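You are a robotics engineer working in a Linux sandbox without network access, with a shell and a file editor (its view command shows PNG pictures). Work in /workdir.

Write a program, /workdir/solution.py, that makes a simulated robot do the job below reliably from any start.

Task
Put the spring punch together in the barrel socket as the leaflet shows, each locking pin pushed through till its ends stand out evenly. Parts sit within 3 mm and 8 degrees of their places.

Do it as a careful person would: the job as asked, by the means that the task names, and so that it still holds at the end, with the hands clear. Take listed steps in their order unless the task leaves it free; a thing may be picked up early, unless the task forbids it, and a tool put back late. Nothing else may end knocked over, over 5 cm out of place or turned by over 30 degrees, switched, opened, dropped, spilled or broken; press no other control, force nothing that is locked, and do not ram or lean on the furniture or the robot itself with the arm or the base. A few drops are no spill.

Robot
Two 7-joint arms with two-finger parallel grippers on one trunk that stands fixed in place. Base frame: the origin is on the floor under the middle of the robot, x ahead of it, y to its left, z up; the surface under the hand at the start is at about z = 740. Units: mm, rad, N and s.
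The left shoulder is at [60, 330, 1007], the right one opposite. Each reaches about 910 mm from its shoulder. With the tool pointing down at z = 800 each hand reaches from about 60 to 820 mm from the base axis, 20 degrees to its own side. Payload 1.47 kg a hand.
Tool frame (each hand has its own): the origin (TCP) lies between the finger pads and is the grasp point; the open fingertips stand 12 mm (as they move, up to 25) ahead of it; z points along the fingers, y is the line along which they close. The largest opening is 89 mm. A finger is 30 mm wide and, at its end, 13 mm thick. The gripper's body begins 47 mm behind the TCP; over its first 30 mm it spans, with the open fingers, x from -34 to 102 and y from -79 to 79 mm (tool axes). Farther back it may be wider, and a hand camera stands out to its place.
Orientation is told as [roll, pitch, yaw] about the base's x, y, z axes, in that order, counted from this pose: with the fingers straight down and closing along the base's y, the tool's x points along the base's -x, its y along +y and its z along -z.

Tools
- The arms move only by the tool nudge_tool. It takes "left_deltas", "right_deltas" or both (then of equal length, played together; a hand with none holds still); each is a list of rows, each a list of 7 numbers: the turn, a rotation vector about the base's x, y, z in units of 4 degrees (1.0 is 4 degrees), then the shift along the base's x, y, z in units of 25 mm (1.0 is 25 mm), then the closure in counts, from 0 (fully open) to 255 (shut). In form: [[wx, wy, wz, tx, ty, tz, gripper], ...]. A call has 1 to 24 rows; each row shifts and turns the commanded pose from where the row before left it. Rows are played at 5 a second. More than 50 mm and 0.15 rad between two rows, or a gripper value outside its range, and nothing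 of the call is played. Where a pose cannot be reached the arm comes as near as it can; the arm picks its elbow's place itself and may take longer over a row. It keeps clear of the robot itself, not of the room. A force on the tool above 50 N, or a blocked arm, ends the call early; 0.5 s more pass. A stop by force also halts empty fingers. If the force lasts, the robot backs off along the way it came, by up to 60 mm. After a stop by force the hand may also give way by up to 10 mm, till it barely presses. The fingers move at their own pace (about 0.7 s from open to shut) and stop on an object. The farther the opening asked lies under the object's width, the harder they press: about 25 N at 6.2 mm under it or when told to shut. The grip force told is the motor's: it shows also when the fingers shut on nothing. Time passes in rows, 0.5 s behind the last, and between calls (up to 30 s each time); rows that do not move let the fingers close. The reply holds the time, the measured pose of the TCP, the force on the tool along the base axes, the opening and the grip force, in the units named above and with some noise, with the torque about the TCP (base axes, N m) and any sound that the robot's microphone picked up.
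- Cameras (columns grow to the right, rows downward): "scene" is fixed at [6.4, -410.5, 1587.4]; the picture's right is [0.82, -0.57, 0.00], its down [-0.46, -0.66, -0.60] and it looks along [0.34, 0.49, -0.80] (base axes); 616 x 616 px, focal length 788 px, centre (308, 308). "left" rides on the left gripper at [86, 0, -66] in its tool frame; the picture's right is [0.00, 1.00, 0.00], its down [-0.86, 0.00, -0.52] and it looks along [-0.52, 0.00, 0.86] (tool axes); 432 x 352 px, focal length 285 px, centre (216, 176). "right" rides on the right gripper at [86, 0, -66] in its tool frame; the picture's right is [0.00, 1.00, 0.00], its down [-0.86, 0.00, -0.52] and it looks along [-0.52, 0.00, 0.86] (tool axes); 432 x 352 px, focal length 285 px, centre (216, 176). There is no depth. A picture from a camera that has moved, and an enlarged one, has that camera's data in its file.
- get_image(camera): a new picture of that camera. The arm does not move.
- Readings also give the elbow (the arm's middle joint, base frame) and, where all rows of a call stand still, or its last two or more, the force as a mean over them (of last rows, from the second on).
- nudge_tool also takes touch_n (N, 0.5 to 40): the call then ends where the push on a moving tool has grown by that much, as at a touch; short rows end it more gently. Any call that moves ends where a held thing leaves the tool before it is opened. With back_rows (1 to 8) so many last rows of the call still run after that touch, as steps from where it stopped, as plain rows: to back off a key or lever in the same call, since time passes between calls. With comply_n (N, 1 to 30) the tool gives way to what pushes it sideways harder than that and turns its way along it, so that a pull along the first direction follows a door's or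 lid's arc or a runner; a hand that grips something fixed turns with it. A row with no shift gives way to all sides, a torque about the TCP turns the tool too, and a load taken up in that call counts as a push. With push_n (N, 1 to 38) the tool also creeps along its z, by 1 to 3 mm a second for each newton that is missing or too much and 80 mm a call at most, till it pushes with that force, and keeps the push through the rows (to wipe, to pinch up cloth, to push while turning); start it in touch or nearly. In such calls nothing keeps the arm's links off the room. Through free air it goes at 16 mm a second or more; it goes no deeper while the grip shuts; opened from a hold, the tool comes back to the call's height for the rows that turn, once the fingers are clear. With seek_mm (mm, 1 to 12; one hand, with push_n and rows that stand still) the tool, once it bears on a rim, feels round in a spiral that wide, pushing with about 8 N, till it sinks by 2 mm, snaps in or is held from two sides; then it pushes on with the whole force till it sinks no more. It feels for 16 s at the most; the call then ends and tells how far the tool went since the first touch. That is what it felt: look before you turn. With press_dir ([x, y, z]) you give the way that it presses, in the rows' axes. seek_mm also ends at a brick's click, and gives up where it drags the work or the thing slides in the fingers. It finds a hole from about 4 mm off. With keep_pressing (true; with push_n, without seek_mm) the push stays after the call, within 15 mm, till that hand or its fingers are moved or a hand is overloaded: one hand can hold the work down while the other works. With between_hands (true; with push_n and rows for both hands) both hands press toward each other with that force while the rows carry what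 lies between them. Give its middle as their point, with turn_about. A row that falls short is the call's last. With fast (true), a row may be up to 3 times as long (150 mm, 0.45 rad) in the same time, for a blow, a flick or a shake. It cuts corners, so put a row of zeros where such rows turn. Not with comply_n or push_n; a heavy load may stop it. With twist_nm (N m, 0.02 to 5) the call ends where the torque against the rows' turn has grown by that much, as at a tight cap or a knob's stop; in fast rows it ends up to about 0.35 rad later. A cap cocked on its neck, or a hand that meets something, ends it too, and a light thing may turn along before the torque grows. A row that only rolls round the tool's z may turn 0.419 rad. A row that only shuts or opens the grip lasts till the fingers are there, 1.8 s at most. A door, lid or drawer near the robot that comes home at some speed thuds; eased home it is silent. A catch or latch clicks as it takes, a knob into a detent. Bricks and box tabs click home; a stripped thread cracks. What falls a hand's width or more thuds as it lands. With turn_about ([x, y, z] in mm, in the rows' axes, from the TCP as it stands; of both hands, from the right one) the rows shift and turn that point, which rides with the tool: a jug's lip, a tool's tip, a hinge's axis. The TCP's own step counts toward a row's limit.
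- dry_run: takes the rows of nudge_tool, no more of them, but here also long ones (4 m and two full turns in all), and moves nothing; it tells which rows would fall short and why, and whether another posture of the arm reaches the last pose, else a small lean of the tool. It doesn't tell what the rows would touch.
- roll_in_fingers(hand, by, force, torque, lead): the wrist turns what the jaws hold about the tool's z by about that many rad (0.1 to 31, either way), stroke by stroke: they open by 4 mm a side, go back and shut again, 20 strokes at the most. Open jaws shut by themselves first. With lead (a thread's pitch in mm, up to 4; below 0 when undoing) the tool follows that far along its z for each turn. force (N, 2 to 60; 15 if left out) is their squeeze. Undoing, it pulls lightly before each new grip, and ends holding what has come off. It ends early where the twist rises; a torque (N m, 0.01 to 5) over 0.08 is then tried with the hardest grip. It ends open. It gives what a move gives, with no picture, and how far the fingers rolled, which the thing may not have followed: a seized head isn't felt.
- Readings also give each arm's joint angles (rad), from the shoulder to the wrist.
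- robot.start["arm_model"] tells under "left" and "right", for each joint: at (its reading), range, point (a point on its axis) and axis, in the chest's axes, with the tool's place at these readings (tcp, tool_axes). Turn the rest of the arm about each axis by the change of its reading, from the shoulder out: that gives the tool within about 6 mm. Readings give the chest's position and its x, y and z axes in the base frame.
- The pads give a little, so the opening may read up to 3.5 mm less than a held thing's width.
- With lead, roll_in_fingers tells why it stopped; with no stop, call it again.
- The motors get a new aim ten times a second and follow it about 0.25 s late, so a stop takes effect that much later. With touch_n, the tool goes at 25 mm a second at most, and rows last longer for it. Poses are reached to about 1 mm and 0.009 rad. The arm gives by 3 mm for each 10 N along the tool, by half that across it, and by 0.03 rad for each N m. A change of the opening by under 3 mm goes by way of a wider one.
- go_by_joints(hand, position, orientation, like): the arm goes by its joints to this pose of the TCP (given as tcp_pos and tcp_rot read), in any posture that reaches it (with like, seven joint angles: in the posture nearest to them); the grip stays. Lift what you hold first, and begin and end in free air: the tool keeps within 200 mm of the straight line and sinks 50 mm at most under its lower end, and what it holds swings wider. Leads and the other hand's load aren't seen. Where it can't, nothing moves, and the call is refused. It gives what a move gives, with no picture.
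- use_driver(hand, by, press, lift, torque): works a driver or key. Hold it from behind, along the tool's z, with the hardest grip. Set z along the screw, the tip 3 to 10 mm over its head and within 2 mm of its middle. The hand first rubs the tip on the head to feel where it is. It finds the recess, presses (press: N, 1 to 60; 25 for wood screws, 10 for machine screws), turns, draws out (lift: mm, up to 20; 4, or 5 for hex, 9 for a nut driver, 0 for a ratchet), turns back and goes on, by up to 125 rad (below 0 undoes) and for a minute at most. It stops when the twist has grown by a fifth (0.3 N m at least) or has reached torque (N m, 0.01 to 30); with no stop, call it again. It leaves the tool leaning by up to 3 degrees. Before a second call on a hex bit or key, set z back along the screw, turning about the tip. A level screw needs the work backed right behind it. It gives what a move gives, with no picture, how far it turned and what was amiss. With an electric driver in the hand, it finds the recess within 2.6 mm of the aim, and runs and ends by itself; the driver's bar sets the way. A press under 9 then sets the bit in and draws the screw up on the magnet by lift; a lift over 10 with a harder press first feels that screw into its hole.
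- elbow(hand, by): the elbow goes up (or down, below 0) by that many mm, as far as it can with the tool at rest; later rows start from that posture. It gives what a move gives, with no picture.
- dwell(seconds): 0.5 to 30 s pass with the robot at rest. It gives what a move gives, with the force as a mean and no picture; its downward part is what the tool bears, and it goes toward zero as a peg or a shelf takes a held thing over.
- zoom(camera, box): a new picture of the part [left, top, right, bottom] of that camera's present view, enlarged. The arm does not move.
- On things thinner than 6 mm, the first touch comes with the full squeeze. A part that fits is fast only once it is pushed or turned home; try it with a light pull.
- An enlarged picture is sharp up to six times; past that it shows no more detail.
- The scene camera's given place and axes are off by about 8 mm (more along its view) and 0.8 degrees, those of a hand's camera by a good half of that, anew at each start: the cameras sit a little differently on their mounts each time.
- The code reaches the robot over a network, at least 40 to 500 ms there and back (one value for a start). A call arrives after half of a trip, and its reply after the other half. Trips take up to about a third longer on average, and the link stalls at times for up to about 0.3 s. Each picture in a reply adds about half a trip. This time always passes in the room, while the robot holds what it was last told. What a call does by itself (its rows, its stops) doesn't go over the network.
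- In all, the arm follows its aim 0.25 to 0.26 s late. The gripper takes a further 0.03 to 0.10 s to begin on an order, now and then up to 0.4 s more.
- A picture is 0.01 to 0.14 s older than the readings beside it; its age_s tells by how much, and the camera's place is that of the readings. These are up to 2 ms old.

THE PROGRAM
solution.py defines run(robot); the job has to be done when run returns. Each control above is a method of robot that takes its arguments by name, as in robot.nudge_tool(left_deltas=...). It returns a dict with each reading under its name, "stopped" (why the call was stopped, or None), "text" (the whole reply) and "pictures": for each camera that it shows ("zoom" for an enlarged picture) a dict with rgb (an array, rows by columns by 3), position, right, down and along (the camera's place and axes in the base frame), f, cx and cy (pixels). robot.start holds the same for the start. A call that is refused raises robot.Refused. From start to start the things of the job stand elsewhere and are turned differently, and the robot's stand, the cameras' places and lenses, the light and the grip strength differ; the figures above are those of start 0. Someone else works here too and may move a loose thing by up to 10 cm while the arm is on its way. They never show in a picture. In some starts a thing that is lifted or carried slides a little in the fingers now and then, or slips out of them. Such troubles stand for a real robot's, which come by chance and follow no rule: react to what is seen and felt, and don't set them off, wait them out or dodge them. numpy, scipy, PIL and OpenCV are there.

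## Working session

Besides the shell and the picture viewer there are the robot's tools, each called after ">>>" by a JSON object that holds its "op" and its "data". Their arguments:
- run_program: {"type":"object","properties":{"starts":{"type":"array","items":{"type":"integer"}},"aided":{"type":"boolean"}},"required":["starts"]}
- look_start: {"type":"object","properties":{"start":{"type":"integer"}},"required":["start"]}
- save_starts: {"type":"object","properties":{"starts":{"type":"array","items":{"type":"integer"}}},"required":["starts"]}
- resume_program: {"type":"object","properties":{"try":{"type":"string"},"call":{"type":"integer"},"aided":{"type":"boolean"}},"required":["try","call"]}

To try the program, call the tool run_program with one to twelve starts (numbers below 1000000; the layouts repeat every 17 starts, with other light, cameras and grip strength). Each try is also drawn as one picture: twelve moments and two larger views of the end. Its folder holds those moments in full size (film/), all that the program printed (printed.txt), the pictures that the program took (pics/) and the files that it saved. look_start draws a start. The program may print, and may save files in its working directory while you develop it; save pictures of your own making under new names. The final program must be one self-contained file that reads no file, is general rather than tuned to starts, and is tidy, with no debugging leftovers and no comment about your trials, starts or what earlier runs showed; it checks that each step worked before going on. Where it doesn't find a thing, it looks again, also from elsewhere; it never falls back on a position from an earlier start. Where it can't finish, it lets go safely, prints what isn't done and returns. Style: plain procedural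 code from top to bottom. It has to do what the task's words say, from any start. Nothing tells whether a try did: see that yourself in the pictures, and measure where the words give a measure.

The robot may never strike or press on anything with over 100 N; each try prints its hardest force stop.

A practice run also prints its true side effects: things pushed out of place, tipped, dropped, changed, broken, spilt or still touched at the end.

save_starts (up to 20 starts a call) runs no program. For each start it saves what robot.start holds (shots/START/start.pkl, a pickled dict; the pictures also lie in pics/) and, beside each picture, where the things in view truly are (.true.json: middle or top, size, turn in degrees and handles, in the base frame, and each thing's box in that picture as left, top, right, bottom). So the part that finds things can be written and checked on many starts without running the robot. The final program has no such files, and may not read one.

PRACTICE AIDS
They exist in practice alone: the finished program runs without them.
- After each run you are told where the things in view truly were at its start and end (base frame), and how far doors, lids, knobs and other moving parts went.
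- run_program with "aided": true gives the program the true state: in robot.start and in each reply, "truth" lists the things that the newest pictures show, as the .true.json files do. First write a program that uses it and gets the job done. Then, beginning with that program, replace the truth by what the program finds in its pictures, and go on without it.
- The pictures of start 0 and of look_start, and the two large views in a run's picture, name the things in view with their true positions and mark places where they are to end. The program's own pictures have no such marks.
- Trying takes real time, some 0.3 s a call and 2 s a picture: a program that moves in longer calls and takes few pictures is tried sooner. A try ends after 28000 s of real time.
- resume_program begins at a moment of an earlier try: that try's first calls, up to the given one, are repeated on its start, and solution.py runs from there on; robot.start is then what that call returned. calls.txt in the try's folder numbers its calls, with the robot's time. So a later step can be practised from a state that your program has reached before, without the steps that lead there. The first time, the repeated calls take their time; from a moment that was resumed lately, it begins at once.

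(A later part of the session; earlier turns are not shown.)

```bash
cd /workdir; cat src/g_run.py src/f_fit.py
```

```text
# ---------------------------------------------------------------- the job

def begin(robot):
    start = robot.start
    cell.robot, cell.reading = robot, start
    cell.chest = np.array([0.0, 0.0, start["chest position"][2]])
    cell.model = {hand: {key: np.array(value, float) for key, value in start["arm_model"][hand].items()}
                  for hand in HANDS}
    cell.focal = {hand: start["pictures"][hand]["f"] for hand in HANDS}
    cell.aim = {hand: pose_now(hand) for hand in HANDS}
    cell.closure = dict.fromkeys(HANDS, 0.0)
    cell.held, cell.origin, cell.retreat = (dict.fromkeys(HANDS) for _ in range(3))
    cell.bench, cell.overviews, cell.attempt = 740.0, 0, 0
    cell.loose, cell.fitted, cell.missed, cell.failed_grips = [], [], [], []
    cell.fixtures = {"robot": [rod(shoulder(hand) - 270 * Z, shoulder(hand) + 70 * Z, 70) for hand in HANDS]
                     + [rod(np.array([-95.0, 0, 740]), np.array([-95.0, 0, 1600]), 40)],
                     "behind": [box([-395, 0, 1000], np.eye(3), (400, 2400, 2000))]}


def clear_hands():
    """Draw the hands back from whatever they were doing, put down what they hold, and park them."""
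    rest(1.0)
    for hand in HANDS:
        cell.aim[hand] = pose_now(hand)
        if cell.held[hand] is not None and not has_grip(hand, cell.held[hand].kind):
            cell.held[hand] = None
        if cell.held[hand] is None and cell.closure[hand] == SHUT:
            set_opening(hand, grip_width(hand) + 10)
        if cell.retreat[hand] is not None:
            slide(hand, cell.retreat[hand], pace=6, touch_n=12)
        if cell.held[hand] is not None:
            put_back(hand)
        park(hand)


def do_step(number):
    """Do one of the leaflet's steps and check it; after a setback, first see how things stand."""
    kind, level = STEPS[number]
    del cell.fitted[number:]
    part = new_part(kind, on_axis(level), heading(cell.line) if kind == "pin" else Z)
    if cell.attempt:
        cell.fitted.append(part)
        if not is_in_place(part):
            cell.fitted.pop()
            survey()
    if len(cell.fitted) == number:
        (fit_pin if kind == "pin" else fit_upright)(part)
        confirm(part)
    if kind == "barrel":
        cell.empty_bore = bore_light()
    elif kind == "plunger":
        line_up(part)
    elif kind == "pin":
        even_out(part)


def check_lower_pin():
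    """See that the later steps have left the lower pin as it was."""
    pin = next(part for part in cell.fitted if part.kind == "pin")
    confirm(pin)
    even_out(pin)


def persist(task, *arguments):
    """Carry out a task, anew after each setback. True once it is done."""
    for attempt in range(10):
        cell.attempt = attempt
        try:
            if attempt:
                clear_hands()
            task(*arguments)
            return True
        except (Setback, cell.robot.Refused) as setback:
            print("Setback:", setback)
    return False


def run(robot):
    begin(robot)
    tasks = [("park the hands", clear_hands), ("find the socket and the parts", get_bearings),
             ("make room round the socket", make_room)]
    tasks += [("fit the %s (leaflet, picture %d)" % (kind, number + 2), do_step, number)
              for number, (kind, _) in enumerate(STEPS)]
    tasks += [("check the lower pin", check_lower_pin)]
    while tasks and persist(*tasks[0][1:]):
        tasks.pop(0)
    persist(clear_hands)
    print("Not done: " + "; ".join(task[0] for task in tasks) if tasks else "The punch is assembled.")
# ---------------------------------------------------------------- fitting the upright parts

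# The height over the bench of a part's middle where it meets the rim of what takes it.
MEETS = {"barrel": 72.5, "return spring": 119, "plunger": 121, "outer spring": 177, "collar": 162}

# Where a part does not go in at once, it is tried at these offsets; the keyed barrel is first turned by these angles.
SHIFTS = [radius * heading(step * np.pi / 3 + skew) for radius, skew, steps in (
    (0, 0, [0]), (1.4, 0, (0, 3, 1, 4, 2, 5)), (2.6, 0.5, range(6))) for step in steps]
SPINS = (0.1, -0.1, 0.2, -0.2)


def on_axis(level):
    """The point of the punch's axis at this height over the bench, by the socket and the tops that were seen."""
    x, y, z = np.transpose([cell.socket] + [top_of(part) for part in cell.fitted if part.kind in DRILLED])
    return np.array([np.interp(cell.bench + level, z, x), np.interp(cell.bench + level, z, y), cell.bench + level])


def level_of(part):
    return part.middle[2] - cell.bench


def goals_for(kind, level):
    """What gives the goals of a held part of this kind whose place is at this height."""
    return (lambda held: pin_poses(held, level)) if kind == "pin" else seat_poses


def release_level(held):
    """Where a part is let go: in its place, but for the return spring, which the fingers cannot follow down."""
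    if held.kind != "return spring":
        return SEATED[held.kind]
    return 96 - max(((finger_points(10) - held.middle) @ held.axis).min(), -12)


def seat_poses(held):
    """Goals that hold a part upright over its place, with its cross hole, if known, along the plate."""
    level = release_level(held)
    way = (level - MEETS[held.kind] - 25 - POINT_LENGTH * (held.kind == "plunger")) * Z
    upright = turn(swing(DOWN @ held.axis, Z)) @ DOWN
    yaws = YAWS if held.bore is None else cell.line - azimuth(upright @ held.bore) + np.array([0, np.pi])
    return [(on_axis(level) - turn(yaw * Z) @ upright @ held.middle, turn(yaw * Z) @ upright, way, 0.0) for yaw in yaws]


def lower_in(hand, axes, mouth):
    """Lower the held part through this mouth till it touches something. True if it has gone in."""
    held = cell.held[hand]
    rim, seat = MEETS[held.kind], release_level(held)

    def place_at(level):
        return np.array([*mouth[:2], cell.bench + level]) - axes @ held.middle
    now = level_of(in_room(hand))
    settle(hand, place_at(now), axes, tolerance=1.5 if now > rim + 7 else 0.7)
    for level, stride, pace, force in ((rim + 3, 14, 4, 4), (rim - 5, 2.7, 1.3, 6), (seat + 3, 14, 3.5, 6),
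                                       (seat - 2, 5, 1.5, 3)):
        if creep(hand, place_at(level), axes, (level - now) * Z, stride, pace, force) if level < now else False:
            return level_of(in_room(hand)) < rim - min(15, SIZE[held.kind][1] + 1)
        if level > rim and now > rim + 7:
            settle(hand, place_at(level), axes, tolerance=0.7)
        now = min(now, level)
    return True


def fit_upright(part):
    """Fetch a part of this kind and lower it into this part's place."""
    hand = take(part.kind, seat_poses)
    axes = go_before(hand, seat_poses(cell.held[hand]))[1]
    check_hold(hand)
    mouth = on_axis(MEETS[part.kind])
    trials = [(shift, 0.0) for shift in SHIFTS]
    if part.kind == "barrel":
        trials[1:1] = [(SHIFTS[0], spin) for spin in SPINS]
    for shift, spin in trials:
        if lower_in(hand, turn(spin * Z) @ axes, mouth + shift):
            break
        slide(hand, cell.aim[hand][0] + 5 * Z, pace=5)
    else:
        raise Setback("the %s does not go in" % part.kind)
    cell.fitted.append(part)
    let_go(hand, max(max(map(height_of, cell.fitted)) + 55 - cell.aim[hand][0][2], 20) * Z)


def bore_light():
    """How light the lighter side of the barrel's bore is; the return spring makes it dark all round."""
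    view = look_round(on_axis(80), 60, [[tool_axes(yaw, CAMERA_LEAN) for yaw in YAWS[::6]]], 150)[0]
    rings = np.array([arc_edge("light", on_axis(62), Z, X, radius)[1] for radius in (6, 7, 8)])
    return np.percentile(likeness(sample(view.tones, project(view, rings)), "light"), 70)


def is_in_place(part):
    """Whether the cameras show this part in the punch; if so, its pose is corrected."""
    if part.kind == "pin":
        return find_pin(part)
    if part.kind == "return spring":
        return bore_light() < cell.empty_bore - 0.6
    views = close_views(part)
    found = refit(part, views, (1.5, 1.5, 2), (0, 0, 0), (5, 3, 1.5))
    if seen(found, views) < 0.12 or np.linalg.norm(found.middle - part.middle) > 4.5:
        return False
    if part.kind in DRILLED:
        part.middle = refit(part, views, (1.5, 1.5, 0), (0, 0, 0), (4, 2, 1.2)).middle
        part.bore = find_bore(part, views)
    return True


def confirm(part):
    if not is_in_place(part):
        raise Setback("the %s is not in its place" % part.kind)


def line_up(plunger):
    """Turn the plunger till its slot and its hole run along the socket's plate, as the barrel's holes do."""
    for _ in range(4):
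        error = 0.5 if plunger.bore is None else wrap(azimuth(plunger.bore) - cell.line, np.pi)
        if abs(error) < 0.075:
            return
        twist(plunger, -error)
        confirm(plunger)
    raise Setback("the plunger does not line up")


def hand_for(goals_of):
    """A hand that can reach one of the goals which this gives for it; best the one that is already out."""
    for hand in sorted(HANDS, key=is_parked):
        if choose_goal(hand, goals_of(hand)) is not None:
            return hand
    raise NoWay("neither hand gets to the punch")


def twist(part, angle):
    """Grip the top of a fitted part and turn it by this angle."""
    place = top_of(part) + 4 * Z

    def goals_of(hand):
        return [(place, tool_axes(yaw), -40 * Z, 0.0) for yaw in YAWS
                if all(room_at(hand, place, tool_axes(yaw + share * angle), obstacles()) > 8 for share in (0.5, 1))
                and abs(posture_for(hand, place, tool_axes(yaw + angle / 2))[6]) < 2.9 - abs(angle) / 2]
    hand = hand_for(goals_of)
    axes = go_before(hand, goals_of(hand))[1]
    set_opening(hand, opening_for(part))
    if creep(hand, place, axes, -40 * Z, 20, 8):
        raise Setback("the fingers came down on the " + part.kind)
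    settle(hand, place, axes)
    # The joints' play is taken up before the fingers shut.
    slide(hand, place, turn(np.sign(angle) * 0.02 * Z) @ axes)
    set_opening(hand, 0)
    cell.aim[hand] = place, axes = pose_now(hand)
    slide(hand, place, turn(angle * Z) @ axes)
    set_opening(hand, opening_for(part))
    slide(hand, place + 45 * Z, pace=10)


# ---------------------------------------------------------------- fitting the pins

# A pin that is being pushed lies so against the side of the shut fingertips.
PUSHER = new_part("pin", np.array([35.0, 0, 21]), X)


def is_lower(level):
    return level < SEATED["outer spring"]


def host_radius(level):
    """The radius of what the pin at this height goes through."""
    return SIZE["barrel" if is_lower(level) else "plunger"][0]


def pin_poses(held, level, signs=(1, -1)):
    """Goals that hold a pin in its place; at the lower pin the hand has to lean clear of the plunger."""
    goals = []
    for direction in np.outer(signs, heading(cell.line)):
        flat = tool_axes(azimuth(direction) + np.pi)
        for roll in (0.95, -0.95, 1.1, -1.1) if is_lower(level) else (0.0, 0.5, -0.5):
            axes = turn(roll * direction) @ turn(swing(flat @ held.axis, direction)) @ flat
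            goals.append((on_axis(level) - axes @ held.middle, axes, 46 * direction, 2 * abs(roll)))
    return goals


def fit_pin(pin):
    """Fetch a pin, feel it into the cross hole at this pin's place, let go and push it through."""
    level = level_of(pin)
    hand = take("pin", goals_for("pin", level))
    place, axes = go_before(hand, pin_poses(cell.held[hand], level))
    direction, radius = axes @ cell.held[hand].axis, host_radius(level)
    for across, up, _ in SHIFTS:
        offset = across * np.cross(Z, direction) + up * Z
        mouth = place + offset - (radius + SIZE["pin"][1] / 2) * direction
        settle(hand, mouth - 7 * direction, axes, tolerance=1.5)
        if not creep(hand, mouth - 2 * direction, axes, 5 * direction, 5, 2.5):
            settle(hand, mouth - 2 * direction, axes, tolerance=0.6)
            if not creep(hand, mouth + 7 * direction, axes, 9 * direction, 3, 1.0):
                creep(hand, mouth + (radius + 15) * direction, axes, (radius + 8) * direction, 6, 1.5, force=4)
        depth = (pose_now(hand)[0] - mouth) @ direction
        if depth > (2 * radius - 1.5 if is_lower(level) else 12):
            break
        slide(hand, cell.aim[hand][0] - (max(depth, 0) + 6) * direction, pace=4)
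    else:
        raise Setback("the pin does not go in")
    cell.fitted.append(pin)
    let_go(hand, -22 * direction)
    push_pin(hand, on_axis(level) + offset - axes @ PUSHER.middle, axes, direction)


def push_pin(hand, place, axes, direction):
    """Push a pin with the side of the shut fingertips till the hand is at this place, and draw back."""
    make_fist(hand)
    way = ((place - pose_now(hand)[0]) @ direction) * direction
    settle(hand, place - way, axes, tolerance=1.5)
    creep(hand, place, axes, way, 4, 1.5, force=8)
    slide(hand, cell.aim[hand][0] - 16 * direction, pace=8)


def stub_outlines(level, excess, eye):
    """For each end that shows of a pin that lies by excess off the middle: its two flanks and its end."""
    outlines = []
    for side in (1, -1):
        out, reach = side * heading(cell.line), SIZE["pin"][1] / 2 + side * excess - CHAMFER["pin"]
        if reach > host_radius(level) + 1.5:
            outlines.append(rod_outline("steel", on_axis(level) + reach * out,
                                        on_axis(level) + (host_radius(level) + 1) * out, 3, eye, True)[:3])
    return outlines


def find_pin(pin):
    """Whether a pin's ends show at its cross hole; if so, its middle is put where they tell."""
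    level = level_of(pin)
    views = look_round(on_axis(level), 95, [[tool_axes(cell.line + side)] for side in (-np.pi / 2, np.pi / 2)], 190)

    def strength(excess):
        return np.mean([sum(mean_strength(stub[2:], view, 0.5) for stub in stub_outlines(level, excess, view.place))
                        for view in views])
    excesses = np.arange(-24, 24.1, 0.25)
    strengths = np.array([strength(excess) for excess in excesses])
    best = excesses[strengths.argmax()]
    excess = excesses[(strengths > 0.9 * strengths.max()) & (abs(excesses - best) < 2)].mean()
    if support(lambda view: sum(stub_outlines(level, excess, view.place), []), views) < 0.1:
        return False
    pin.middle = on_axis(level) + excess * heading(cell.line)
    return True


def even_out(pin):
    """Push the end that stands out farther, till both stand out evenly."""
    level, overshoot = level_of(pin), 0.0
    for tolerance in (1.1, 1.1, 1.4, 1.8, 2.2):
        excess = (pin.middle - on_axis(level)) @ heading(cell.line)
        if abs(excess) < tolerance:
            return
        direction = -np.sign(excess) * heading(cell.line)
        goals = [(place, axes, (abs(excess) + 12) * direction, cost)
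                 for place, axes, _, cost in pin_poses(PUSHER, level, [-np.sign(excess)])]
        hand = hand_for(lambda hand: goals)
        make_fist(hand)
        place, axes = go_before(hand, goals)
        push_pin(hand, place - overshoot * direction, axes, direction)
        confirm(pin)
        overshoot = np.clip(overshoot + 0.7 * (pin.middle - on_axis(level)) @ direction, -3, 3)
    raise Setback("the pin does not stand out evenly")
```

```bash
cd /workdir; cat src/a_head.py src/e_act.py
```

```text
"""Assemble the spring punch in the barrel socket, in the order of the leaflet.

Units are mm, rad and N; places are in the base frame unless a name says otherwise.
"""
from itertools import product
from types import SimpleNamespace as Record

import cv2
import numpy as np
from scipy import ndimage

HANDS = ("left", "right")
SIDE = {"left": 1, "right": -1}
OTHER = {"left": "right", "right": "left"}
X, Y, Z = np.eye(3)
DOWN = np.diag([-1.0, 1.0, -1.0])
SHUT = 255
WIDE_OPEN = 89
FREE_AIR = 1085.0

# The hand camera as it is meant to sit: its place and its right, down and along, in tool axes.
CAMERA_PLACE = np.array([86.0, 0.0, -66.0])
CAMERA_AXES = np.array([[0, 1, 0], [-0.8558, 0, -0.5173], [-0.5173, 0, 0.8558]])
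CAMERA_LEAN = np.arctan2(0.5173, 0.8558)

# The leaflet's steps: each part, and the height of its middle over the bench once it is fitted.
STEPS = (("barrel", 52.5), ("return spring", 38), ("plunger", 88), ("pin", 82),
         ("outer spring", 114), ("collar", 137), ("pin", 145.5))
SEATED = dict(STEPS)

# Radius and length of each part; a part's axis points to the end that is on top once it is fitted.
SIZE = {"barrel": (12.5, 85), "return spring": (5, 48), "plunger": (9, 140), "pin": (3, 40),
        "outer spring": (12, 38), "collar": (13, 8)}
CHAMFER = {"barrel": 0.8, "return spring": 1.0, "plunger": 1.7, "pin": 0.6, "outer spring": 1.5, "collar": 0.5}
SHADE = {"barrel": "steel", "return spring": "coil", "plunger": "steel", "pin": "steel", "outer spring": "coil",
         "collar": "brass"}
DRILLED = ("barrel", "plunger")
HOLE_DEPTH = {"barrel": 13.0, "plunger": 12.5}
GROOVE_DEPTH = 30
BARREL_INSIDE = 9.4
POINT_LENGTH = 44

# Length, width and height of the socket's plate and block, the pin rest, the stand and the leaning leaflet.
PLATE, BLOCK, REST, LEAFLET = (116, 60, 8), (50, 46, 22), (84, 64, 8), (420, 134, 265)
STAND, STAND_STEP, STAND_BLOCK = (176, 64, 16), (120, 64, 16), (56, 64, 50)
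GROUNDS = (0, PLATE[2], STAND[2], PLATE[2] + BLOCK[2], STAND_BLOCK[2])
IN_STAND = {"plunger": 6, "return spring": 4}

# All that is known of the robot and of what is on the bench.
cell = Record()


class Setback(Exception):
    """A step did not go as planned and may be tried again."""


class NoWay(Setback):
    """A hand cannot get to a pose."""


# ---------------------------------------------------------------- geometry

def unit(vector):
    return vector / (np.linalg.norm(vector, axis=-1, keepdims=True) + 1e-12)


def turn(vector):
    """Rotation matrix of a rotation vector."""
    return cv2.Rodrigues(np.asarray(vector, float))[0]


def turn_vector(rotation):
    return cv2.Rodrigues(rotation)[0].ravel()


def swing(start, goal):
    """Rotation vector of the shortest turn from one direction to another."""
    normal = np.cross(start, goal)
    return unit(normal) * np.arctan2(np.linalg.norm(normal), start @ goal)


def heading(angle):
    return np.array([np.cos(angle), np.sin(angle), 0.0])


def azimuth(direction):
    return np.arctan2(direction[1], direction[0])


def wrap(angle, period=2 * np.pi):
    return (angle + period / 2) % period - period / 2


def axes_along(axis):
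    """A rotation whose third column is the given direction."""
    across = unit(np.cross(Z if abs(axis[2]) < 0.9 else X, axis))
    return np.column_stack([across, np.cross(axis, across), axis])


def tool_axes(yaw, pitch=0.0, roll=0.0):
    """The tool pointing down, pitched about its closing line, rolled about its x and then yawed."""
    return turn(yaw * Z) @ turn(roll * X) @ turn(pitch * Y) @ DOWN


def yaw_and_tilt(axes):
    tilt = swing(-Z, axes[:, 2])
    flat = turn(-tilt) @ axes @ DOWN
    return np.arctan2(flat[1, 0], flat[0, 0]), tilt


def new_part(kind, middle, axis=Z, bore=None):
    """A part with its pose; bore is the direction of its cross hole, where that is known."""
    return Record(kind=kind, middle=middle, axis=axis, bore=bore, examined=False)


def moved(part, rotation, shift):
    return new_part(part.kind, rotation @ part.middle + shift, rotation @ part.axis,
                    None if part.bore is None else rotation @ part.bore)


def top_of(part):
    return part.middle + part.axis * SIZE[part.kind][1] / 2


def stands(part):
    return abs(part.axis[2]) > 0.7


def is_tall(part):
    return part.kind in DRILLED and stands(part)


# ---------------------------------------------------------------- taking hold

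# How far from its top a part is gripped where it stands, and where it lies; how much of a pin is gripped.
GRIP_DEPTH = {"barrel": 36, "return spring": 14, "plunger": 36, "outer spring": 30, "collar": 7}
LYING_GRIP = {"barrel": 36, "return spring": 7, "plunger": 48, "outer spring": 13, "collar": 4}
PIN_BITE = 8.0
LOOK_OPENING = 40
YAWS = np.arange(24) * np.pi / 12


def in_tool(part, place, axes):
    return moved(part, axes.T, -place @ axes)


def in_room(hand):
    """Where the part in this hand is now."""
    place, axes = pose_now(hand)
    return moved(cell.held[hand], axes, place)


def height_of(part):
    return part_points(part)[:, 2].max()


def ways_up(part):
    """The part as it is and, where both its ends are alike, turned end for end."""
    return [part] if part.kind in DRILLED else [part, new_part(part.kind, part.middle, -part.axis)]


def corner_grip(point, height, yaw, pitch):
    """A pitched grip that holds a point so high over the ground with the lowest corner of the pads."""
    axes = tool_axes(yaw, pitch)
    corner = point - (height - 0.6) * Z + height * (1 / np.tan(pitch) - np.tan(pitch)) / 2 * heading(yaw)
    return corner - axes @ [-16, 0, 25], axes


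def standing_grips(part, to_fit):
    """Grips on the top of a part that stands; only to move it, the tips or the edges of the pads will do."""
    full, top, lean = GRIP_DEPTH[part.kind], top_of(part), turn(swing(Z, part.axis))
    holds = [(full, 0, 0.0)] + [(min(full, 14), 0, 2.0), (min(full, 16), 10, 4.0)] * (not to_fit)
    for (depth, edge, cost), pitch, yaw in product(holds, (0.0, 0.3, 0.55, 0.85), YAWS):
        axes = tool_axes(yaw, pitch)
        place = top - depth * Z - axes @ [edge, 0, 25]
        if part.kind == "collar" and pitch:
            place = corner_grip(top - 4 * Z, 4, yaw, pitch)[0]
        place, axes = top + lean @ (place - top), lean @ axes
        askew = 0 if part.bore is None else part.bore @ axes[:, 1]
        yield place, axes, cost + 4 * pitch + 15 * abs(axes[2, 1]) + 12 * askew ** 2


def lying_grips(part, to_fit):
    """Grips on the end of a part that lies; only to move it, it may be taken anywhere, also from aslant."""
    (radius, length), bearing = SIZE[part.kind], azimuth(part.axis)
    if part.kind == "pin":
        axes = turn(swing(heading(bearing), part.axis)) @ tool_axes(bearing + np.pi)
        yield part.middle - axes @ [16 + length / 2 - PIN_BITE, 0, 25.4 - radius], axes, 0.0
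    else:
        point = top_of(part) - LYING_GRIP[part.kind] * part.axis
        for pitch in (0.8, 0.95, 0.6):
            yield *corner_grip(point, radius - 0.7, bearing, pitch), 5 * abs(pitch - 0.8)
    if to_fit:
        return
    body = part_solids(part)[0]
    for share, yaw in product((0, 0.5, -0.5, 1, -1), (bearing, bearing + np.pi)):
        point = body.middle + share * (body.half[2] + 5) * part.axis
        for depth, cost in ((radius - 0.6, 0.5), (min(radius - 0.6, 4), 3.0)):
            yield point + (25 - depth) * Z, tool_axes(yaw), cost + 3 * share ** 2
        for roll in np.array([1, -1]) * np.arcsin((radius - 3) / (radius + 13.5)):
            axes = tool_axes(yaw, 0, roll)
            yield point - 22.5 * axes[:, 2], axes, 4 + 3 * share ** 2
        point = body.middle + share * (body.half[2] + radius - 11) * part.axis
        for pitch in (0.45, 0.8, 1.0):
            yield *corner_grip(point, radius, yaw, pitch), 1 + 2 * pitch + 3 * share ** 2


def grips(part, to_fit):
    """Ways to take a part that have not failed before: the part as it is meant, TCP, tool axes and a cost."""
    for way in ways_up(part):
        if way.axis[2] > -0.7:
            upright = way.axis[2] > 0.7 and part.kind != "pin"
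            for place, axes, cost in (standing_grips if upright else lying_grips)(way, to_fit):
                if not any(np.linalg.norm(place + 25 * axes[:, 2] - tip) < 7 and abs(axes[:, 1] @ line) > 0.93
                           for tip, line in cell.failed_grips):
                    yield way, place, axes, cost


def opening_for(part):
    return 2 * SIZE[part.kind][0] + (9 if part.kind == "pin" else 14)


def grip_room(hand, part, place, axes, openings=None):
    """The least clearance of a grip, open and shut, where the fingers may come close to what the part rests on."""
    openings = openings or (opening_for(part), 2 * SIZE[part.kind][0])
    fingers = place + np.vstack([finger_points(opening) for opening in openings]) @ axes.T
    fingers = fingers[fingers[:, 2] > part_points(part)[:, 2].min() + 3]
    return min(room_at(hand, place, axes, obstacles()) - 3, gap(fingers + 3 * Z, obstacles([part])))


def effort(hand, place, axes):
    """The strain of a pose; after repeated setbacks, each attempt favours another hand and yaw."""
    change = np.cos(yaw_and_tilt(axes)[0] + 2.4 * cell.attempt) + SIDE[hand] * (-1) ** cell.attempt
    return strain(hand, place, axes) + 0.5 * change * (cell.attempt > 1)


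def choose_grip(parts, hands, goals):
    """The best part, hand and grip with which one of the goals, if any are given, can be reached; or None."""
    options = [(cost + effort(hand, place, axes), part, way, hand, place, axes)
               for part in parts for way, place, axes, cost in grips(part, goals is not None) for hand in hands]
    best, least = None, np.inf
    for cost, part, way, hand, place, axes in sorted(options, key=lambda option: option[0]):
        if cost >= least:
            break
        room = grip_room(hand, part, place, axes)
        cost += max(0, 9 - room) ** 2 / 6
        if room < 0.5 or cost >= least or room_at(hand, place + 70 * Z, axes, obstacles()) < 3:
            continue
        if goals is None or choose_goal(hand, goals(in_tool(way, place, axes)), [part]) is not None:
            best, least = Record(part=part, way=way, hand=hand, place=place, axes=axes), cost
    return best


def choose_goal(hand, goals, without=(), routed=False):
    """The least awkward goal (TCP, tool axes, way in, cost) that is in reach and clear, or None."""
    solids, others = obstacles(without), obstacles([*without, *cell.fitted])
    best, least = None, np.inf
    for cost, place, axes, way in sorted(((cost + effort(hand, place, axes), place, axes, way)
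                                          for place, axes, way, cost in goals), key=lambda option: option[0]):
        if cost >= least:
            break
        room = min(room_at(hand, place, axes, solids), room_at(hand, place - way, axes, solids),
                   gap(place + finger_points(36) @ axes.T + 2 * Z, others))
        cost += max(0, 12 - room) ** 2 / 12
        if room > 3 and cost < least and not (routed and find_route(hand, place - way, axes, 8) is None):
            best, least = (place, axes, way), cost
    return best


def go_before(hand, goals):
    """Take the hand to where the way into the best of these goals begins; gives that goal."""
    goal = choose_goal(hand, goals, routed=cell.held[hand] is not None)
    if goal is None:
        raise NoWay("the %s hand cannot get to its goal" % hand)
    place, axes, way = goal
    travel(hand, place - way, axes)
    settle(hand, place - way, axes, tolerance=1.5)
    cell.retreat[hand] = place - way
    return place, axes


def lies_on_another(part):
    return any(gap(part_points(other), part_solids(part)) < -1 for other in cell.loose
               if other.middle[2] < part.middle[2])


def take(kind, goals):
    """Pick up a part of this kind so that it can be brought to one of its goals; gives the hand.

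    A barrel that lies or leans is first stood up, for its cross hole to be seen."""
    for _ in range(5):
        parts = [part for part in cell.loose if part.kind == kind]
        if not parts:
            raise Setback("the %s is not to be seen" % kind)
        for part in parts:
            examine(part)
        upset = kind == "barrel" and parts[0].bore is None
        wanted = (lambda held: rest_poses(held, Z)) if upset else goals
        grip = choose_grip([part for part in parts if not lies_on_another(part)], HANDS, wanted)
        if grip is None:
            move_aside(parts, wanted)
            continue
        pick_up(grip, wanted)
        if not upset:
            return grip.hand
        put_down(grip.hand, Z, goals)
    raise Setback("no way to take the " + kind)


def move_aside(parts, goals):
    """Move one of these parts to where a grip that suits the goals is possible, or else what hems it in."""
    grip = choose_grip(parts, HANDS, None)
    if grip is None:
        grip, goals = choose_grip(hindrances(parts), HANDS, None), None
    if grip is None:
        shove(parts[0])
        return
    examine(grip.part)
    pick_up(grip, None)
    put_down(grip.hand, in_room(grip.hand).axis, goals)


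def free_run(part, direction):
    """How far a part can be pushed this way over the bench, and whether it can be gripped at the end of that."""
    start, run, freed = part.middle, 0, False
    while run < 240 and not freed:
        part.middle = start + (run + 15) * direction
        if gap(part_points(part) + 3 * Z, obstacles([part])) < -3 or inland(part.middle[None])[0] < 50:
            break
        run, freed = run + 15, run % 30 == 15 and choose_grip([part], HANDS, None) is not None
    part.middle = start
    return run, freed


def shoves(part):
    """Ways to push a lying part lengthwise with the shut fingertips: hand, first TCP, tool axes, way and cost."""
    (radius, length), bearing = SIZE[part.kind], azimuth(part.axis)
    for direction in np.outer(() if stands(part) else (1, -1), heading(bearing)):
        run, freed = free_run(part, direction)
        cost = run / 20 if freed else 20 - run / 30
        behind = part.middle - (length / 2 + 18) * direction
        for hand, side, edge, pitch in product(HANDS, (1, -1), (0, 13, -13), (0.0, 0.3)):
            yaw = bearing + side * np.pi / 2
            axes = tool_axes(yaw, pitch)
            place = behind + edge * heading(yaw) + (16 * np.sin(pitch) - max(radius - 4, 1.5)) * Z - 25 * axes[:, 2]
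            if run > 15:
                yield (hand, place, axes, (min(run, 90) + 12) * direction,
                       cost + effort(hand, place, axes) + abs(edge) / 8 + 4 * pitch)


def shove(part):
    """Push a part that lies too tight for the fingers out of its corner."""
    for hand, place, axes, way, _ in sorted(shoves(part), key=lambda option: option[-1]):
        if all(grip_room(hand, part, place + share * way, axes, [0]) > 0.5 for share in np.linspace(0, 1, 7)):
            break
    else:
        raise Setback("no way to take the " + part.kind)
    make_fist(hand)
    travel(hand, place + 70 * Z, axes, afresh=True)
    settle(hand, place + 70 * Z, axes, tolerance=1.2)
    cell.retreat[hand] = place + 70 * Z
    if creep(hand, place, axes, -70 * Z, 18, 4):
        place = pose_now(hand)[0] + Z
    creep(hand, place + way, axes, way, 20, 3, force=8)
    part.middle, part.examined = part.middle + pose_now(hand)[0] - place - 12 * unit(way), False
    slide(hand, cell.aim[hand][0] - 5 * unit(way), pace=5)
    slide(hand, cell.aim[hand][0] + 70 * Z, pace=10)


def hindrances(parts):
    """The loose parts without which one of these could be taken."""
    everything, found = cell.loose, []
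    for other in everything:
        if other.kind not in ("plunger", "return spring", parts[0].kind):
            cell.loose = [part for part in everything if part is not other]
            found += [other] * (choose_grip(parts, HANDS, None) is not None)
    cell.loose = everything
    return found


def hemmed_in(part):
    """Whether the punch, once it stands in the socket, will keep the hands from this part."""
    cell.fitted = [new_part(kind, on_axis(level)) for kind, level in STEPS if kind != "pin"]
    grip = choose_grip([part], HANDS, goals_for(part.kind, SEATED[part.kind]))
    cramped = grip is None or grip_room(grip.hand, part, grip.place, grip.axes) < 3
    cell.fitted = []
    return cramped


def make_room():
    """Move away the small parts that lie too close to the socket."""
    if cell.attempt:
        survey()
    for _ in range(5):
        parts = [part for part in cell.loose if part.kind in ("pin", "collar", "outer spring")
                 and np.linalg.norm(part.middle - cell.socket) < 110 and hemmed_in(part)]
        if not parts:
            return
        examine(parts[0])
        move_aside(parts[:1], goals_for(parts[0].kind, SEATED[parts[0].kind]))


def free_spots():
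    """Places on the bench with room all round, the handiest first."""
    spots = cell.socket + [(x, y, 0) for x in np.arange(-100, 201, 30) for y in np.arange(-300, 301, 30)]
    spots = spots[inland(spots) >= 60]
    room = np.min([distance_to(solid, spots + level * Z) for solid in obstacles() for level in (5, 60, 140)], axis=0)
    room = np.minimum(room, np.linalg.norm(spots - cell.socket, axis=1) - 60)
    cost = np.linalg.norm(spots - [max(cell.socket[0], 420), 0, cell.bench], axis=1) - 6 * np.minimum(room, 80)
    return spots[np.argsort(cost)][:15]


def rest_poses(held, axis, spots=None):
    """Goals that set the held part down, upright or lying as this direction of its axis says."""
    upright = abs(axis[2]) > 0.7
    level = turn(swing(DOWN @ held.axis, Z if upright else heading(azimuth(DOWN @ held.axis)))) @ DOWN
    height = SIZE[held.kind][1] / 2 if upright else SIZE[held.kind][0]
    return [(spot + height * Z - turn(yaw * Z) @ level @ held.middle, turn(yaw * Z) @ level, -30 * Z, 0.0)
            for spot in (free_spots()[:4] if spots is None else spots) for yaw in YAWS[::3]]


def put_down(hand, axis, goals):
    """Set the held part down on a free spot, from which it can be taken to one of the goals, if any are given."""
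    held = cell.held[hand]
    for spot in free_spots():
        for option in sorted(rest_poses(held, axis, [spot]), key=lambda option: strain(hand, *option[:2])):
            part = moved(held, option[1], option[0])
            if choose_goal(hand, [option], routed=True) is None:
                continue
            if goals is None or choose_grip([part], HANDS, goals) is not None:
                set_down(hand, *go_before(hand, [option]))
                return
    raise Setback("no free spot for the " + held.kind)


def set_down(hand, place, axes):
    """Lower the hand to about this pose till the part is borne, and let go of it."""
    if not creep(hand, place + 8 * Z, axes, (place[2] + 8 - pose_now(hand)[0][2]) * Z, 25, 4):
        creep(hand, place - 6 * Z, axes, -14 * Z, 14, 1.5)
    part = in_room(hand)
    cell.loose.append(grounded(part, 6))
    let_go(hand, max(height_of(part) + 50 - pose_now(hand)[0][2], 25) * Z)


def put_back(hand):
    """Set the held part down where it was taken or, if there is no way there, under the hand."""
    place, axes = cell.origin[hand]
    try:
        travel(hand, place + 65 * Z, axes, margin=4)
    except NoWay:
        place, axes = pose_now(hand)
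        place = place - (part_points(in_room(hand))[:, 2].min() - cell.bench) * Z
    set_down(hand, place, axes)


def hovering(grip):
    """The TCP over a grip at which the fingers, opened for a look, clear the part and what stands near it."""
    fingers = finger_points(LOOK_OPENING) @ grip.axes.T
    for level in height_of(grip.part) + np.arange(40, 170, 10):
        if gap(at_level(grip.place, level) + fingers, obstacles([grip.part])) > 4:
            break
    return at_level(grip.place, level)


def approach(grip, goals):
    """Go over a grip and look at the part once more from there; gives the grip as it then is."""
    hand = grip.hand
    set_opening(hand, LOOK_OPENING)
    travel(hand, hovering(grip) + 25 * Z, grip.axes, afresh=True)
    for _ in range(3):
        settle(hand, hovering(grip), grip.axes, tolerance=3)
        last_look(hand, grip.part)
        last, grip = grip, choose_grip([grip.part], [hand], goals)
        if grip is None:
            raise Setback("no way to take the " + last.part.kind)
        if np.linalg.norm(turn_vector(grip.axes @ last.axes.T)) < 0.2 and np.linalg.norm(grip.place - last.place) < 12:
            break
        travel(hand, hovering(grip), grip.axes, margin=5)
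    return grip


def pick_up(grip, goals):
    """Take hold of a part and lift it clear."""
    grip = approach(grip, goals)
    hand, part, kind = grip.hand, grip.part, grip.part.kind
    cell.retreat[hand] = over = at_level(grip.place, cell.aim[hand][0][2])
    set_opening(hand, opening_for(part))
    settle(hand, over, grip.axes, tolerance=1.2)
    cell.failed_grips.append((grip.place + 25 * grip.axes[:, 2], grip.axes[:, 1]))
    flat = kind == "collar" or not stands(part)
    touched = (creep(hand, grip.place + 4 * Z, grip.axes, grip.place + 4 * Z - over, 18, 6)
               or creep(hand, grip.place - flat * 1.5 * Z, grip.axes, -4 * Z, 6, 1.5))
    if (touched or flat) and pose_now(hand)[0][2] > grip.place[2] + 2.5:
        raise Setback("the fingers came down on something at the " + kind)
    set_opening(hand, 0)
    if not has_grip(hand, kind):
        raise Setback("the fingers missed the " + kind)
    cell.failed_grips.pop()
    cell.origin[hand] = pose_now(hand)
    held = cell.held[hand] = in_tool(grip.way, *cell.origin[hand])
    held.middle[1] = held.axis[1] = 0
    held.sag = seeming_sag(hand) if is_tall(part) else None
    cell.loose = [other for other in cell.loose if other is not part]
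    lift = max(cell.bench + 62 - part_points(part)[:, 2].min(), 20) if stands(part) and kind in IN_STAND else 20
    slide(hand, cell.aim[hand][0] + lift * Z, pace=8)
    cell.retreat[hand] = None
    check_hold(hand)


def seeming_sag(hand):
    """How much lower than it should be the camera shows the top of the upright part in the hand.

    Higher edges count for more, since the hole and the groove under the top look much like it."""
    part = in_room(hand)
    view = take_view(hand, *aim_at(part))
    return max(np.arange(-6, 34.0), key=lambda sag: (1 - sag / 70) * mean_strength(
        part_outline(moved(part, np.eye(3), -sag * Z), view.place), view, 0.6))


def check_hold(hand):
    """Allow for it if an upright barrel or plunger has slid down between the fingers."""
    held = cell.held[hand]
    if held.sag is not None:
        slid = seeming_sag(hand) - held.sag
        if slid > 2:
            held.middle = held.middle - slid * held.axis


def let_go(hand, away):
    """Open the fingers a little and draw the hand back."""
    held, cell.held[hand] = cell.held[hand], None
    set_opening(hand, opening_for(held) - 2)
    slide(hand, cell.aim[hand][0] + away, pace=10)
```

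```bash
cd /workdir; cat src/d_stock.py src/c_cam.py
```

```text
# ---------------------------------------------------------------- taking stock of the bench

# The plan of the bench has a pixel to the mm; its corner lies so from the middle of the overview.
PLAN_CORNER, PLAN_SIZE = np.array([-200.0, -450.0]), (640, 960)


def plan(views, shade, level, width=None):
    """How much of a shade, in patches up to this width, the pictures show at each mm of a level plane."""
    total = np.zeros((*PLAN_SIZE, 2), np.float32)
    for view in views:
        lens = np.array([[view.focal, 0, view.centre[0] - 0.5], [0, view.focal, view.centre[1] - 0.5], [0, 0, 1]])
        onto = lens @ view.axes @ np.column_stack([Y, X, [*cell.corner, cell.bench + level] - view.place])
        picture, shown = likeness(view.tones, shade), 1 - view.hidden
        if width:
            size = int(1.2 * width * view.focal / (view.place[2] - cell.bench - level)) + 4
            picture = cv2.morphologyEx(picture, cv2.MORPH_TOPHAT, np.ones((size, size)))
        total += cv2.warpPerspective(np.dstack([picture * shown, shown]), onto, PLAN_SIZE[::-1],
                                     flags=cv2.INTER_LINEAR | cv2.WARP_INVERSE_MAP)
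    return total[..., 0] / (total[..., 1] + 0.3)


def stencil(length, width, bearing):
    """Weights that compare a rectangle, or a disc where the length is 0, with a band round it."""
    band = min(3 + width / 4, 12)
    half = int(np.hypot(length, width) / 2 + band) + 1
    x, y = np.mgrid[-half:half + 1, -half:half + 1]
    along, across = x * np.cos(bearing) + y * np.sin(bearing), y * np.cos(bearing) - x * np.sin(bearing)
    beyond = np.maximum(abs(along) - length / 2, abs(across) - width / 2) if length else np.hypot(x, y) - width / 2
    inside, outside = beyond < 0, (beyond > 1) & (beyond < band)
    return (inside / inside.sum() - outside / outside.sum()).astype(np.float32)


def likely_places(views, shade, level, length, width, count):
    """The places at this level, with their bearings, that look most like such a shape."""
    picture = plan(views, shade, level, None if shade == "paper" else width) * (cell.inland > 0)
    best, bearings = np.zeros((2, *PLAN_SIZE), np.float32)
    for bearing in np.linspace(0, np.pi, int(np.clip(4 * length / width, 18, 45)) if length else 1, endpoint=False):
        score = cv2.filter2D(picture, -1, stencil(length, width, bearing), borderType=cv2.BORDER_CONSTANT)
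        bearings[score > best] = bearing
        best = np.maximum(best, score)
    peaks = np.argwhere((best == ndimage.maximum_filter(best, int(width) + 8)) & (best > 0.06))
    peaks = peaks[np.argsort(-best[tuple(peaks.T)])[:count]]
    return [(np.array([*(cell.corner + peak), cell.bench + level]), float(bearings[tuple(peak)])) for peak in peaks]


def find_fixture(views, outline, shade, level, length, width):
    """The middle of a fixture's foot and its long axis, or None."""
    def model(values, view):
        return outline(values[:3], heading(values[3]), view.place)
    fits = [fit(model, views, np.array([*place[:2], cell.bench, bearing + flip]), (length / 20, length / 20, 0, 0.06),
                (length / 12, 8, 4))
            for place, bearing in likely_places(views, shade, level, length, width, 3) for flip in (0, np.pi)]
    scores = [support(lambda view: model(values, view), views, 4) for values in fits]
    if max(scores, default=0) > 0.1:
        values = fits[np.argmax(scores)]
        return values[:3], heading(values[3])
    return None


def block_on(foot, axis, size):
    return box(foot + size[2] / 2 * Z, np.column_stack([axis, np.cross(Z, axis), Z]), size)


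def hide_solids(views, solids):
    for solid in solids:
        rim = np.array([heading(angle) for angle in np.arange(8) * np.pi / 4])
        rim = rim if solid.round else np.sign(rim[1::2].round(3))
        corners = solid.middle + (np.vstack([rim + Z, rim - Z]) * (solid.half + 2)) @ solid.axes.T
        for view in views:
            hide(view, corners)


def find_bench(views):
    """Note for each mm of the plan how far it lies inside the edge of the bench's wooden top."""
    labels = ndimage.label(ndimage.binary_opening(plan(views, "wood", 0) > 0.6, iterations=5))[0]
    top = np.argwhere(labels == np.bincount(labels.ravel())[1:].argmax() + 1)
    top = cv2.fillConvexPoly(np.zeros(PLAN_SIZE, np.uint8), cv2.convexHull(top[:, ::-1].astype(np.int32)), 1)
    cell.inland = ndimage.distance_transform_edt(top)


def note_socket(foot, line):
    cell.socket, cell.line = foot, line
    axis = heading(line)
    bolts = [rod(foot + side * 43 * axis, foot + side * 43 * axis + 14 * Z, 7) for side in (1, -1)]
    cell.fixtures["socket"] = [block_on(foot, axis, PLATE), block_on(foot + PLATE[2] * Z, axis, BLOCK), *bolts]
    cell.fixtures["unseen"] = [block_on(foot + side * 720 * Y, X, (1200, 400, 270)) for side in (1, -1)]


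def find_fixtures(views):
    """Note where the leaflet, the pin rest and the plunger's stand are."""
    found = find_fixture(views, leaflet_outline, "paper", 5, LEAFLET[0], 30)
    if found:
        foot, axis = found
        up = LEAFLET[1] * np.cross(Z, axis) + LEAFLET[2] * Z
        axes = np.column_stack([axis, np.cross(unit(up), axis), unit(up)])
        size = (LEAFLET[0] + 10, 84, np.linalg.norm(up) + 10)
        cell.fixtures["leaflet"] = [box(foot + up / 2 + 40 * axes[:, 1], axes, size)]
        hide_solids(views, cell.fixtures["leaflet"])
    found = find_fixture(views, rest_outline, "black", REST[2], *REST[:2])
    if found:
        cell.fixtures["rest"] = [block_on(*found, REST), block_on(*found, (72, 18, 24))]
        hide_solids(views, cell.fixtures["rest"][1:])
    found = find_fixture(views, stand_outline, "pine", STAND[2], *STAND[:2])
    if found:
        foot, axis = found
        cell.fixtures["stand"] = [block_on(foot, axis, STAND), block_on(foot + 60 * axis, axis, STAND_BLOCK)]


def likely_poses(views, kind, ground):
    """Poses in which a part of this kind may stand or lie on something so high."""
    radius, length = SIZE[kind]
    if kind != "pin":
        foot = ground + IN_STAND.get(kind, 0)
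        level = length if kind in (*DRILLED, "collar") else 0.7 * length
        shade = "grey" if kind in DRILLED else SHADE[kind]
        for place, _ in likely_places(views, shade, foot + level, 0, 2 * radius, 8):
            yield new_part(kind, place + (length / 2 - level) * Z)
    point = POINT_LENGTH * (kind == "plunger")
    for place, bearing in likely_places(views, shade_of(kind, False), ground + radius, length - point, 1.7 * radius, 8):
        for axis in [heading(bearing), -heading(bearing)][:2 if point else 1]:
            yield new_part(kind, place - point / 2 * axis, axis)


def ground_under(place):
    """The height of the bench, or of the fixture that stands there."""
    solids = [solid for name in ("socket", "rest", "stand") for solid in cell.fixtures.get(name, [])]
    return max([cell.bench] + [solid.middle[2] + solid.half[2] for solid in solids
                               if distance_to(solid, np.array([[*place[:2], solid.middle[2]]]))[0] < 0])


def grounded(part, slack):
    """The part set square on its ground or into the stand, unless it is more than so many mm over that."""
    radius, length = SIZE[part.kind]
    axis, rise = (Z, length / 2) if stands(part) else (unit(part.axis * [1, 1, 0]), radius)
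    ground = ground_under(part.middle)
    if stands(part) and part.kind in IN_STAND and part.middle[2] - rise < ground - 6:
        ground = cell.bench + IN_STAND[part.kind]
    if -7 < part.middle[2] - ground - rise < slack and np.linalg.norm(axis - part.axis) < 0.06 + 0.03 * slack:
        return new_part(part.kind, np.array([*part.middle[:2], ground + rise]), axis)
    return part


def is_doubtful(part):
    """Whether a part would float or lie inside the socket or the rest, or a close look has missed it in this pose."""
    points = part_points(part)
    return (points[:, 2].min() > ground_under(part.middle) + 9
            or gap(points, cell.fixtures["socket"] + cell.fixtures.get("rest", [])) < -2.5
            or any(np.linalg.norm(other.middle - part.middle) < 12 and abs(other.axis @ part.axis) > 0.9
                   for other in cell.missed if other.kind == part.kind))


def find_part(views, kind):
    """The part of this kind that the pictures show best, or None; after setbacks, a fainter trace will do."""
    best, most = None, 0.08 if cell.attempt < 2 else 0.05
    for ground in GROUNDS:
        for part in sorted(likely_poses(views, kind, ground), key=lambda part: -seen(part, views, 4))[:4]:
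            tilt = 0.0 if is_tall(part) else 0.1 if stands(part) else 0.25
            part = refit(part, views, (3, 3, 3), (tilt, tilt, 0.1), (6, 4, 2.5))
            score = np.sort([seen(part, [view]) for view in views])[-4:].mean()
            score *= 0.3 if is_doubtful(grounded(part, 6)) else 1
            if score > most:
                best, most = grounded(part, 6), score
        if most > 0.28:
            break
    return best


def take_stock(views):
    """Note the fixtures and the parts that are not yet in the punch. True if all of these were found."""
    for view in views:
        view.place, view.axes = camera_pose(view, cell.mount[view.hand])
        develop(view)
    find_bench(views)
    find_fixtures(views)
    hide_solids(views, cell.fixtures["socket"][1:2] + [solid for part in cell.fitted for solid in part_solids(part)])
    wanted = [kind for kind, _ in STEPS[len(cell.fitted):]]
    cell.loose = []
    for kind in sorted(wanted, key=("barrel", "plunger", "collar", "outer spring", "pin", "return spring").index):
        if kind == "return spring":
            # From above, the socket's bolts look just like it.
            hide_solids(views, cell.fixtures["socket"][2:])
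        part = find_part(views, kind)
        if part is not None:
            cell.loose.append(part)
            if kind != "collar":
                hide_solids(views, part_solids(part))
    return len(cell.loose) == len(wanted)


def overview(middle):
    """Pictures straight down on the bench round this place; each overview is taken from somewhere else."""
    cell.corner = middle[:2] + PLAN_CORNER
    middle = middle + 35 * heading(2.4 * cell.overviews) * (cell.overviews > 0)
    cell.overviews += 1
    views = []
    for hand, rows in (("left", (330, 190, 50)), ("right", (-270, -130, 10))):
        attitudes = [tool_axes(SIDE[hand] * yaw, CAMERA_LEAN) for yaw in (1.57, 0.8, 2.4)]
        for x, y in [(120, y) for y in rows] + [(-70, y) for y in rows[::-1]]:
            views.append(look(hand, middle + [x, y, 0], None, attitudes, 420))
    return [view for view in views if view is not None]


def survey():
    """Take stock anew, with a second overview if a part is missing from the first."""
    views = overview(cell.socket)
    if not take_stock(views):
        take_stock(views + overview(cell.socket))


def calibrate(views, give, reaches):
    """Find from pictures of the socket how the cameras sit on the hands and, within give mm, where it is."""
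    def model(values, view):
        view.place, view.axes = camera_pose(view, values[3:].reshape(2, 6)[HANDS.index(view.hand)])
        return socket_outline(np.array([*values[:2], cell.bench]), heading(values[2]), view.place)
    used = [any(view.hand == hand for view in views) for hand in HANDS]
    spread = np.concatenate([give * np.array([1, 1, 0.01]), *np.outer(used, [4, 4, 4, 0.01, 0.01, 0.01])])
    values = fit(model, views, np.concatenate([cell.socket[:2], [cell.line], *cell.mount.values()]), spread, reaches)
    cell.mount = dict(zip(HANDS, values[3:].reshape(2, 6)))
    note_socket(np.array([*values[:2], cell.bench]), values[2])
    return support(lambda view: model(values, view), views)


def find_socket():
    """Look the bench over till the socket is found; gives an overview that has it in the middle."""
    middle = np.array([330.0, -60.0, cell.bench])
    for shift in (200 * X, 250 * Y - 200 * X, -500 * Y, 200 * X, 500 * Y, None):
        views = overview(middle)
        find_bench(views)
        found = find_fixture(views, socket_outline, "green", PLATE[2], *PLATE[:2])
        if found and np.linalg.norm(found[0] - middle) < 120:
            note_socket(found[0], azimuth(found[1]) % np.pi)
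            return views
        if found or shift is not None:
            middle = found[0] if found else middle + shift
    raise Setback("the socket is not to be seen")


def get_bearings():
    """Find the socket, calibrate the cameras on it, first from afar and then close by, and take stock."""
    cell.mount = {hand: np.zeros(6) for hand in HANDS}
    far = find_socket()
    for hand in HANDS:
        calibrate([view for view in far if view.hand == hand], 0, (12, 8, 5))
    take_stock(far)
    cell.mount = {hand: np.zeros(6) for hand in HANDS}
    near = []
    for hand in HANDS[::-1]:
        views = [look(hand, cell.socket + 15 * Z, 170, [tool_axes(SIDE[hand] * yaw, pitch, roll)], distance)
                 for yaw, pitch, roll, distance in (
                     (0, 0, 0, 200), (0.8, -0.2, 0, 200), (1.57, 0, 0, 260), (1.57, 0.3, 0.8, 200), (1.57, 0.3, 0, 170),
                     (1.57, 0.3, -0.8, 200), (3.14, 0.5, 0, 170), (3.14, 0, 0, 200), (4.71, 0, 0, 200))]
        views = [view for view in views if view is not None]
        if len(views) < 4 or calibrate(views, 4, (12, 8, 5, 3)) < 0.15:
            raise Setback("the %s camera does not show the socket well" % hand)
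        near += views
    calibrate(near, 2, (2.5, 1.5))
    if not take_stock(far):
        take_stock(far + overview(cell.socket))


# ---------------------------------------------------------------- looking closely

def aim_at(part):
    """What to look at to see a part, and how wide the picture has to be."""
    if is_tall(part):
        return top_of(part) - 12 * Z, 80
    return part.middle, max(100, SIZE[part.kind][1] + 45)


def close_views(part):
    """Pictures of a part from three sides, other ones at each attempt."""
    pitch, yaw = -0.2 * is_tall(part), cell.line + wrap(0.4 * cell.attempt, 1.05)
    stations = [[tool_axes(yaw + offset + flip, pitch) for flip in (0, np.pi)] for offset in (-1.05, 0, 1.05)]
    return look_round(*aim_at(part), stations, 165)


def examine(part):
    """Correct a loose part's pose by close pictures, unless that has been done."""
    if part.examined:
        return
    views = close_views(part)
    tilt = 0.0 if is_tall(part) else 0.1
    found = refit(part, views, (3, 3, 3), (tilt, tilt, 0.1), (8, 4, 2, 1.2))
    if part.kind != "pin" and (part.kind in DRILLED or not stands(found) or grounded(found, 3) is found):
        leaning = refit(found, views, (5, 5, 8), (0.27, 0.27, 0.1), (12, 8, 4, 2, 1.2))
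        if seen(leaning, views) > seen(found, views) + 0.1 * is_tall(found):
            found = leaning
    found = refit(grounded(found, 3), views, (1, 1, 0), (0, 0, 0.03), (2, 1.2))
    if seen(found, views) < 0.12:
        cell.missed.append(part)
        raise Setback("the %s is not where it seemed to be" % part.kind)
    if is_tall(found) and found.axis[2] > 0.995:
        found.bore = find_bore(found, views)
        if found.bore is None and part.kind == "barrel":
            raise Setback("the barrel's cross hole is not to be seen")
    elif part.kind == "barrel" and not stands(found):
        found = max((found, new_part("barrel", found.middle, -found.axis)),
                    key=lambda way: sum(mean_strength(groove_outline(way, view.place), view, 2) for view in views))
    part.middle, part.axis, part.bore, part.examined = found.middle, found.axis, found.bore, True


def last_look(hand, part):
    """Correct a loose part's place by a picture from over the grip, unless a tall part hides it from there."""
    view = take_view(hand, *aim_at(part))
    blinds = [solid for other in cell.loose + cell.fitted if other is not part and is_tall(other)
              for solid in part_solids(other)]
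    if gap(np.linspace(view.place, part.middle, 30), blinds) < 4:
        return
    found = refit(part, [view], (2, 2, 0), (0, 0, 0.05 * (not stands(part))), (6, 4, 2, 1.2))
    if mean_strength(part_outline(found, view.place), view, 1) < 0.15:
        raise Setback("the %s is no longer where it was" % part.kind)
    part.middle, part.axis = found.middle, found.axis


# ---------------------------------------------------------------- pictures

def camera_pose(view, mount):
    """Place and axes (rows) of a hand camera whose mount is off by this shift and rotation vector."""
    return view.tcp + view.tool @ (CAMERA_PLACE + mount[:3]), CAMERA_AXES @ (view.tool @ turn(mount[3:])).T


def project(view, points):
    local = (points - view.place) @ view.axes.T
    return local[..., :2] / local[..., 2:] * view.focal + view.centre


def take_view(hand, target, width):
    """A picture from a hand camera, enlarged to show about width mm around the target if that is given."""
    rest()
    view = Record(hand=hand, focal=cell.focal[hand], centre=np.array([216.0, 176.0]), opening=grip_width(hand))
    view.tcp, view.tool = pose_now(hand)
    view.place, view.axes = camera_pose(view, cell.mount[hand])
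    share = 16 if width is None else width * view.focal / ((target - view.place) @ view.axes[2]) / 27
    if share > 15:
        picture = cell.robot.get_image(camera=hand)["pictures"][hand]
    else:
        size = np.array([27, 22]) * max(3, int(np.ceil(share)))
        corner = np.clip(project(view, target) - size / 2, 0, [432, 352] - size).astype(int)
        picture = cell.robot.zoom(camera=hand, box=[*corner.tolist(), *(corner + size).tolist()])["pictures"]["zoom"]
    view.rgb, view.focal = picture["rgb"], picture["f"]
    view.centre = np.array([picture["cx"], picture["cy"]])
    return develop(view)


def viewpoint(target, axes, distance):
    """The TCP at which the camera has the target in the middle of its picture."""
    return target - axes @ (CAMERA_AXES[2] * distance + CAMERA_PLACE)


def inland(places):
    """How far inside the edge of the bench these places lie."""
    return ndimage.map_coordinates(cell.inland, (places[:, :2] - cell.corner).T, order=0)


def floor_behind(target, axes):
    """Whether the camera would show the target against the floor, where grey things are hard to see."""
    ray = axes @ CAMERA_AXES[2]
    return inland(target[None] + ray * (cell.bench - target[2]) / ray[2])[0] < 10


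def look(hand, target, width, attitudes, distance):
    """A picture of the target with the tool in the handiest of these attitudes, or None."""
    solids = obstacles()
    blinds = [solid for solid in obstacles(cell.fitted) if width and distance_to(solid, target[None])[0] > 5]
    options = [(extra / 20 + 1.5 * bool(width and floor_behind(target, axes)),
                viewpoint(target, axes, distance + extra), axes) for extra in (0, 35, 80, 140) for axes in attitudes]
    for _, place, axes in sorted(options, key=lambda option: option[0] + strain(hand, *option[1:])):
        room = min(room_at(hand, place, axes, solids), gap(place + FINGER_SWEEP @ axes.T, solids))
        if room > 12 and gap(np.linspace(place + axes @ CAMERA_PLACE, target, 30)[:-4], blinds) > 0:
            try:
                travel(hand, place, axes)
            except NoWay:
                continue
            set_opening(hand, WIDE_OPEN)
            return take_view(hand, target, width)
    return None


def look_round(target, width, stations, distance):
    """Pictures of the target from these stations, each a list of attitudes, by whichever hand gets there."""
    views = []
    for attitudes in stations:
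        for hand in sorted(HANDS, key=lambda hand: 300 * is_parked(hand) + np.linalg.norm(target - shoulder(hand))):
            view = look(hand, target, width, attitudes, distance)
            if view is not None:
                views.append(view)
                break
    if not views:
        raise Setback("neither camera gets a view")
    return views
```

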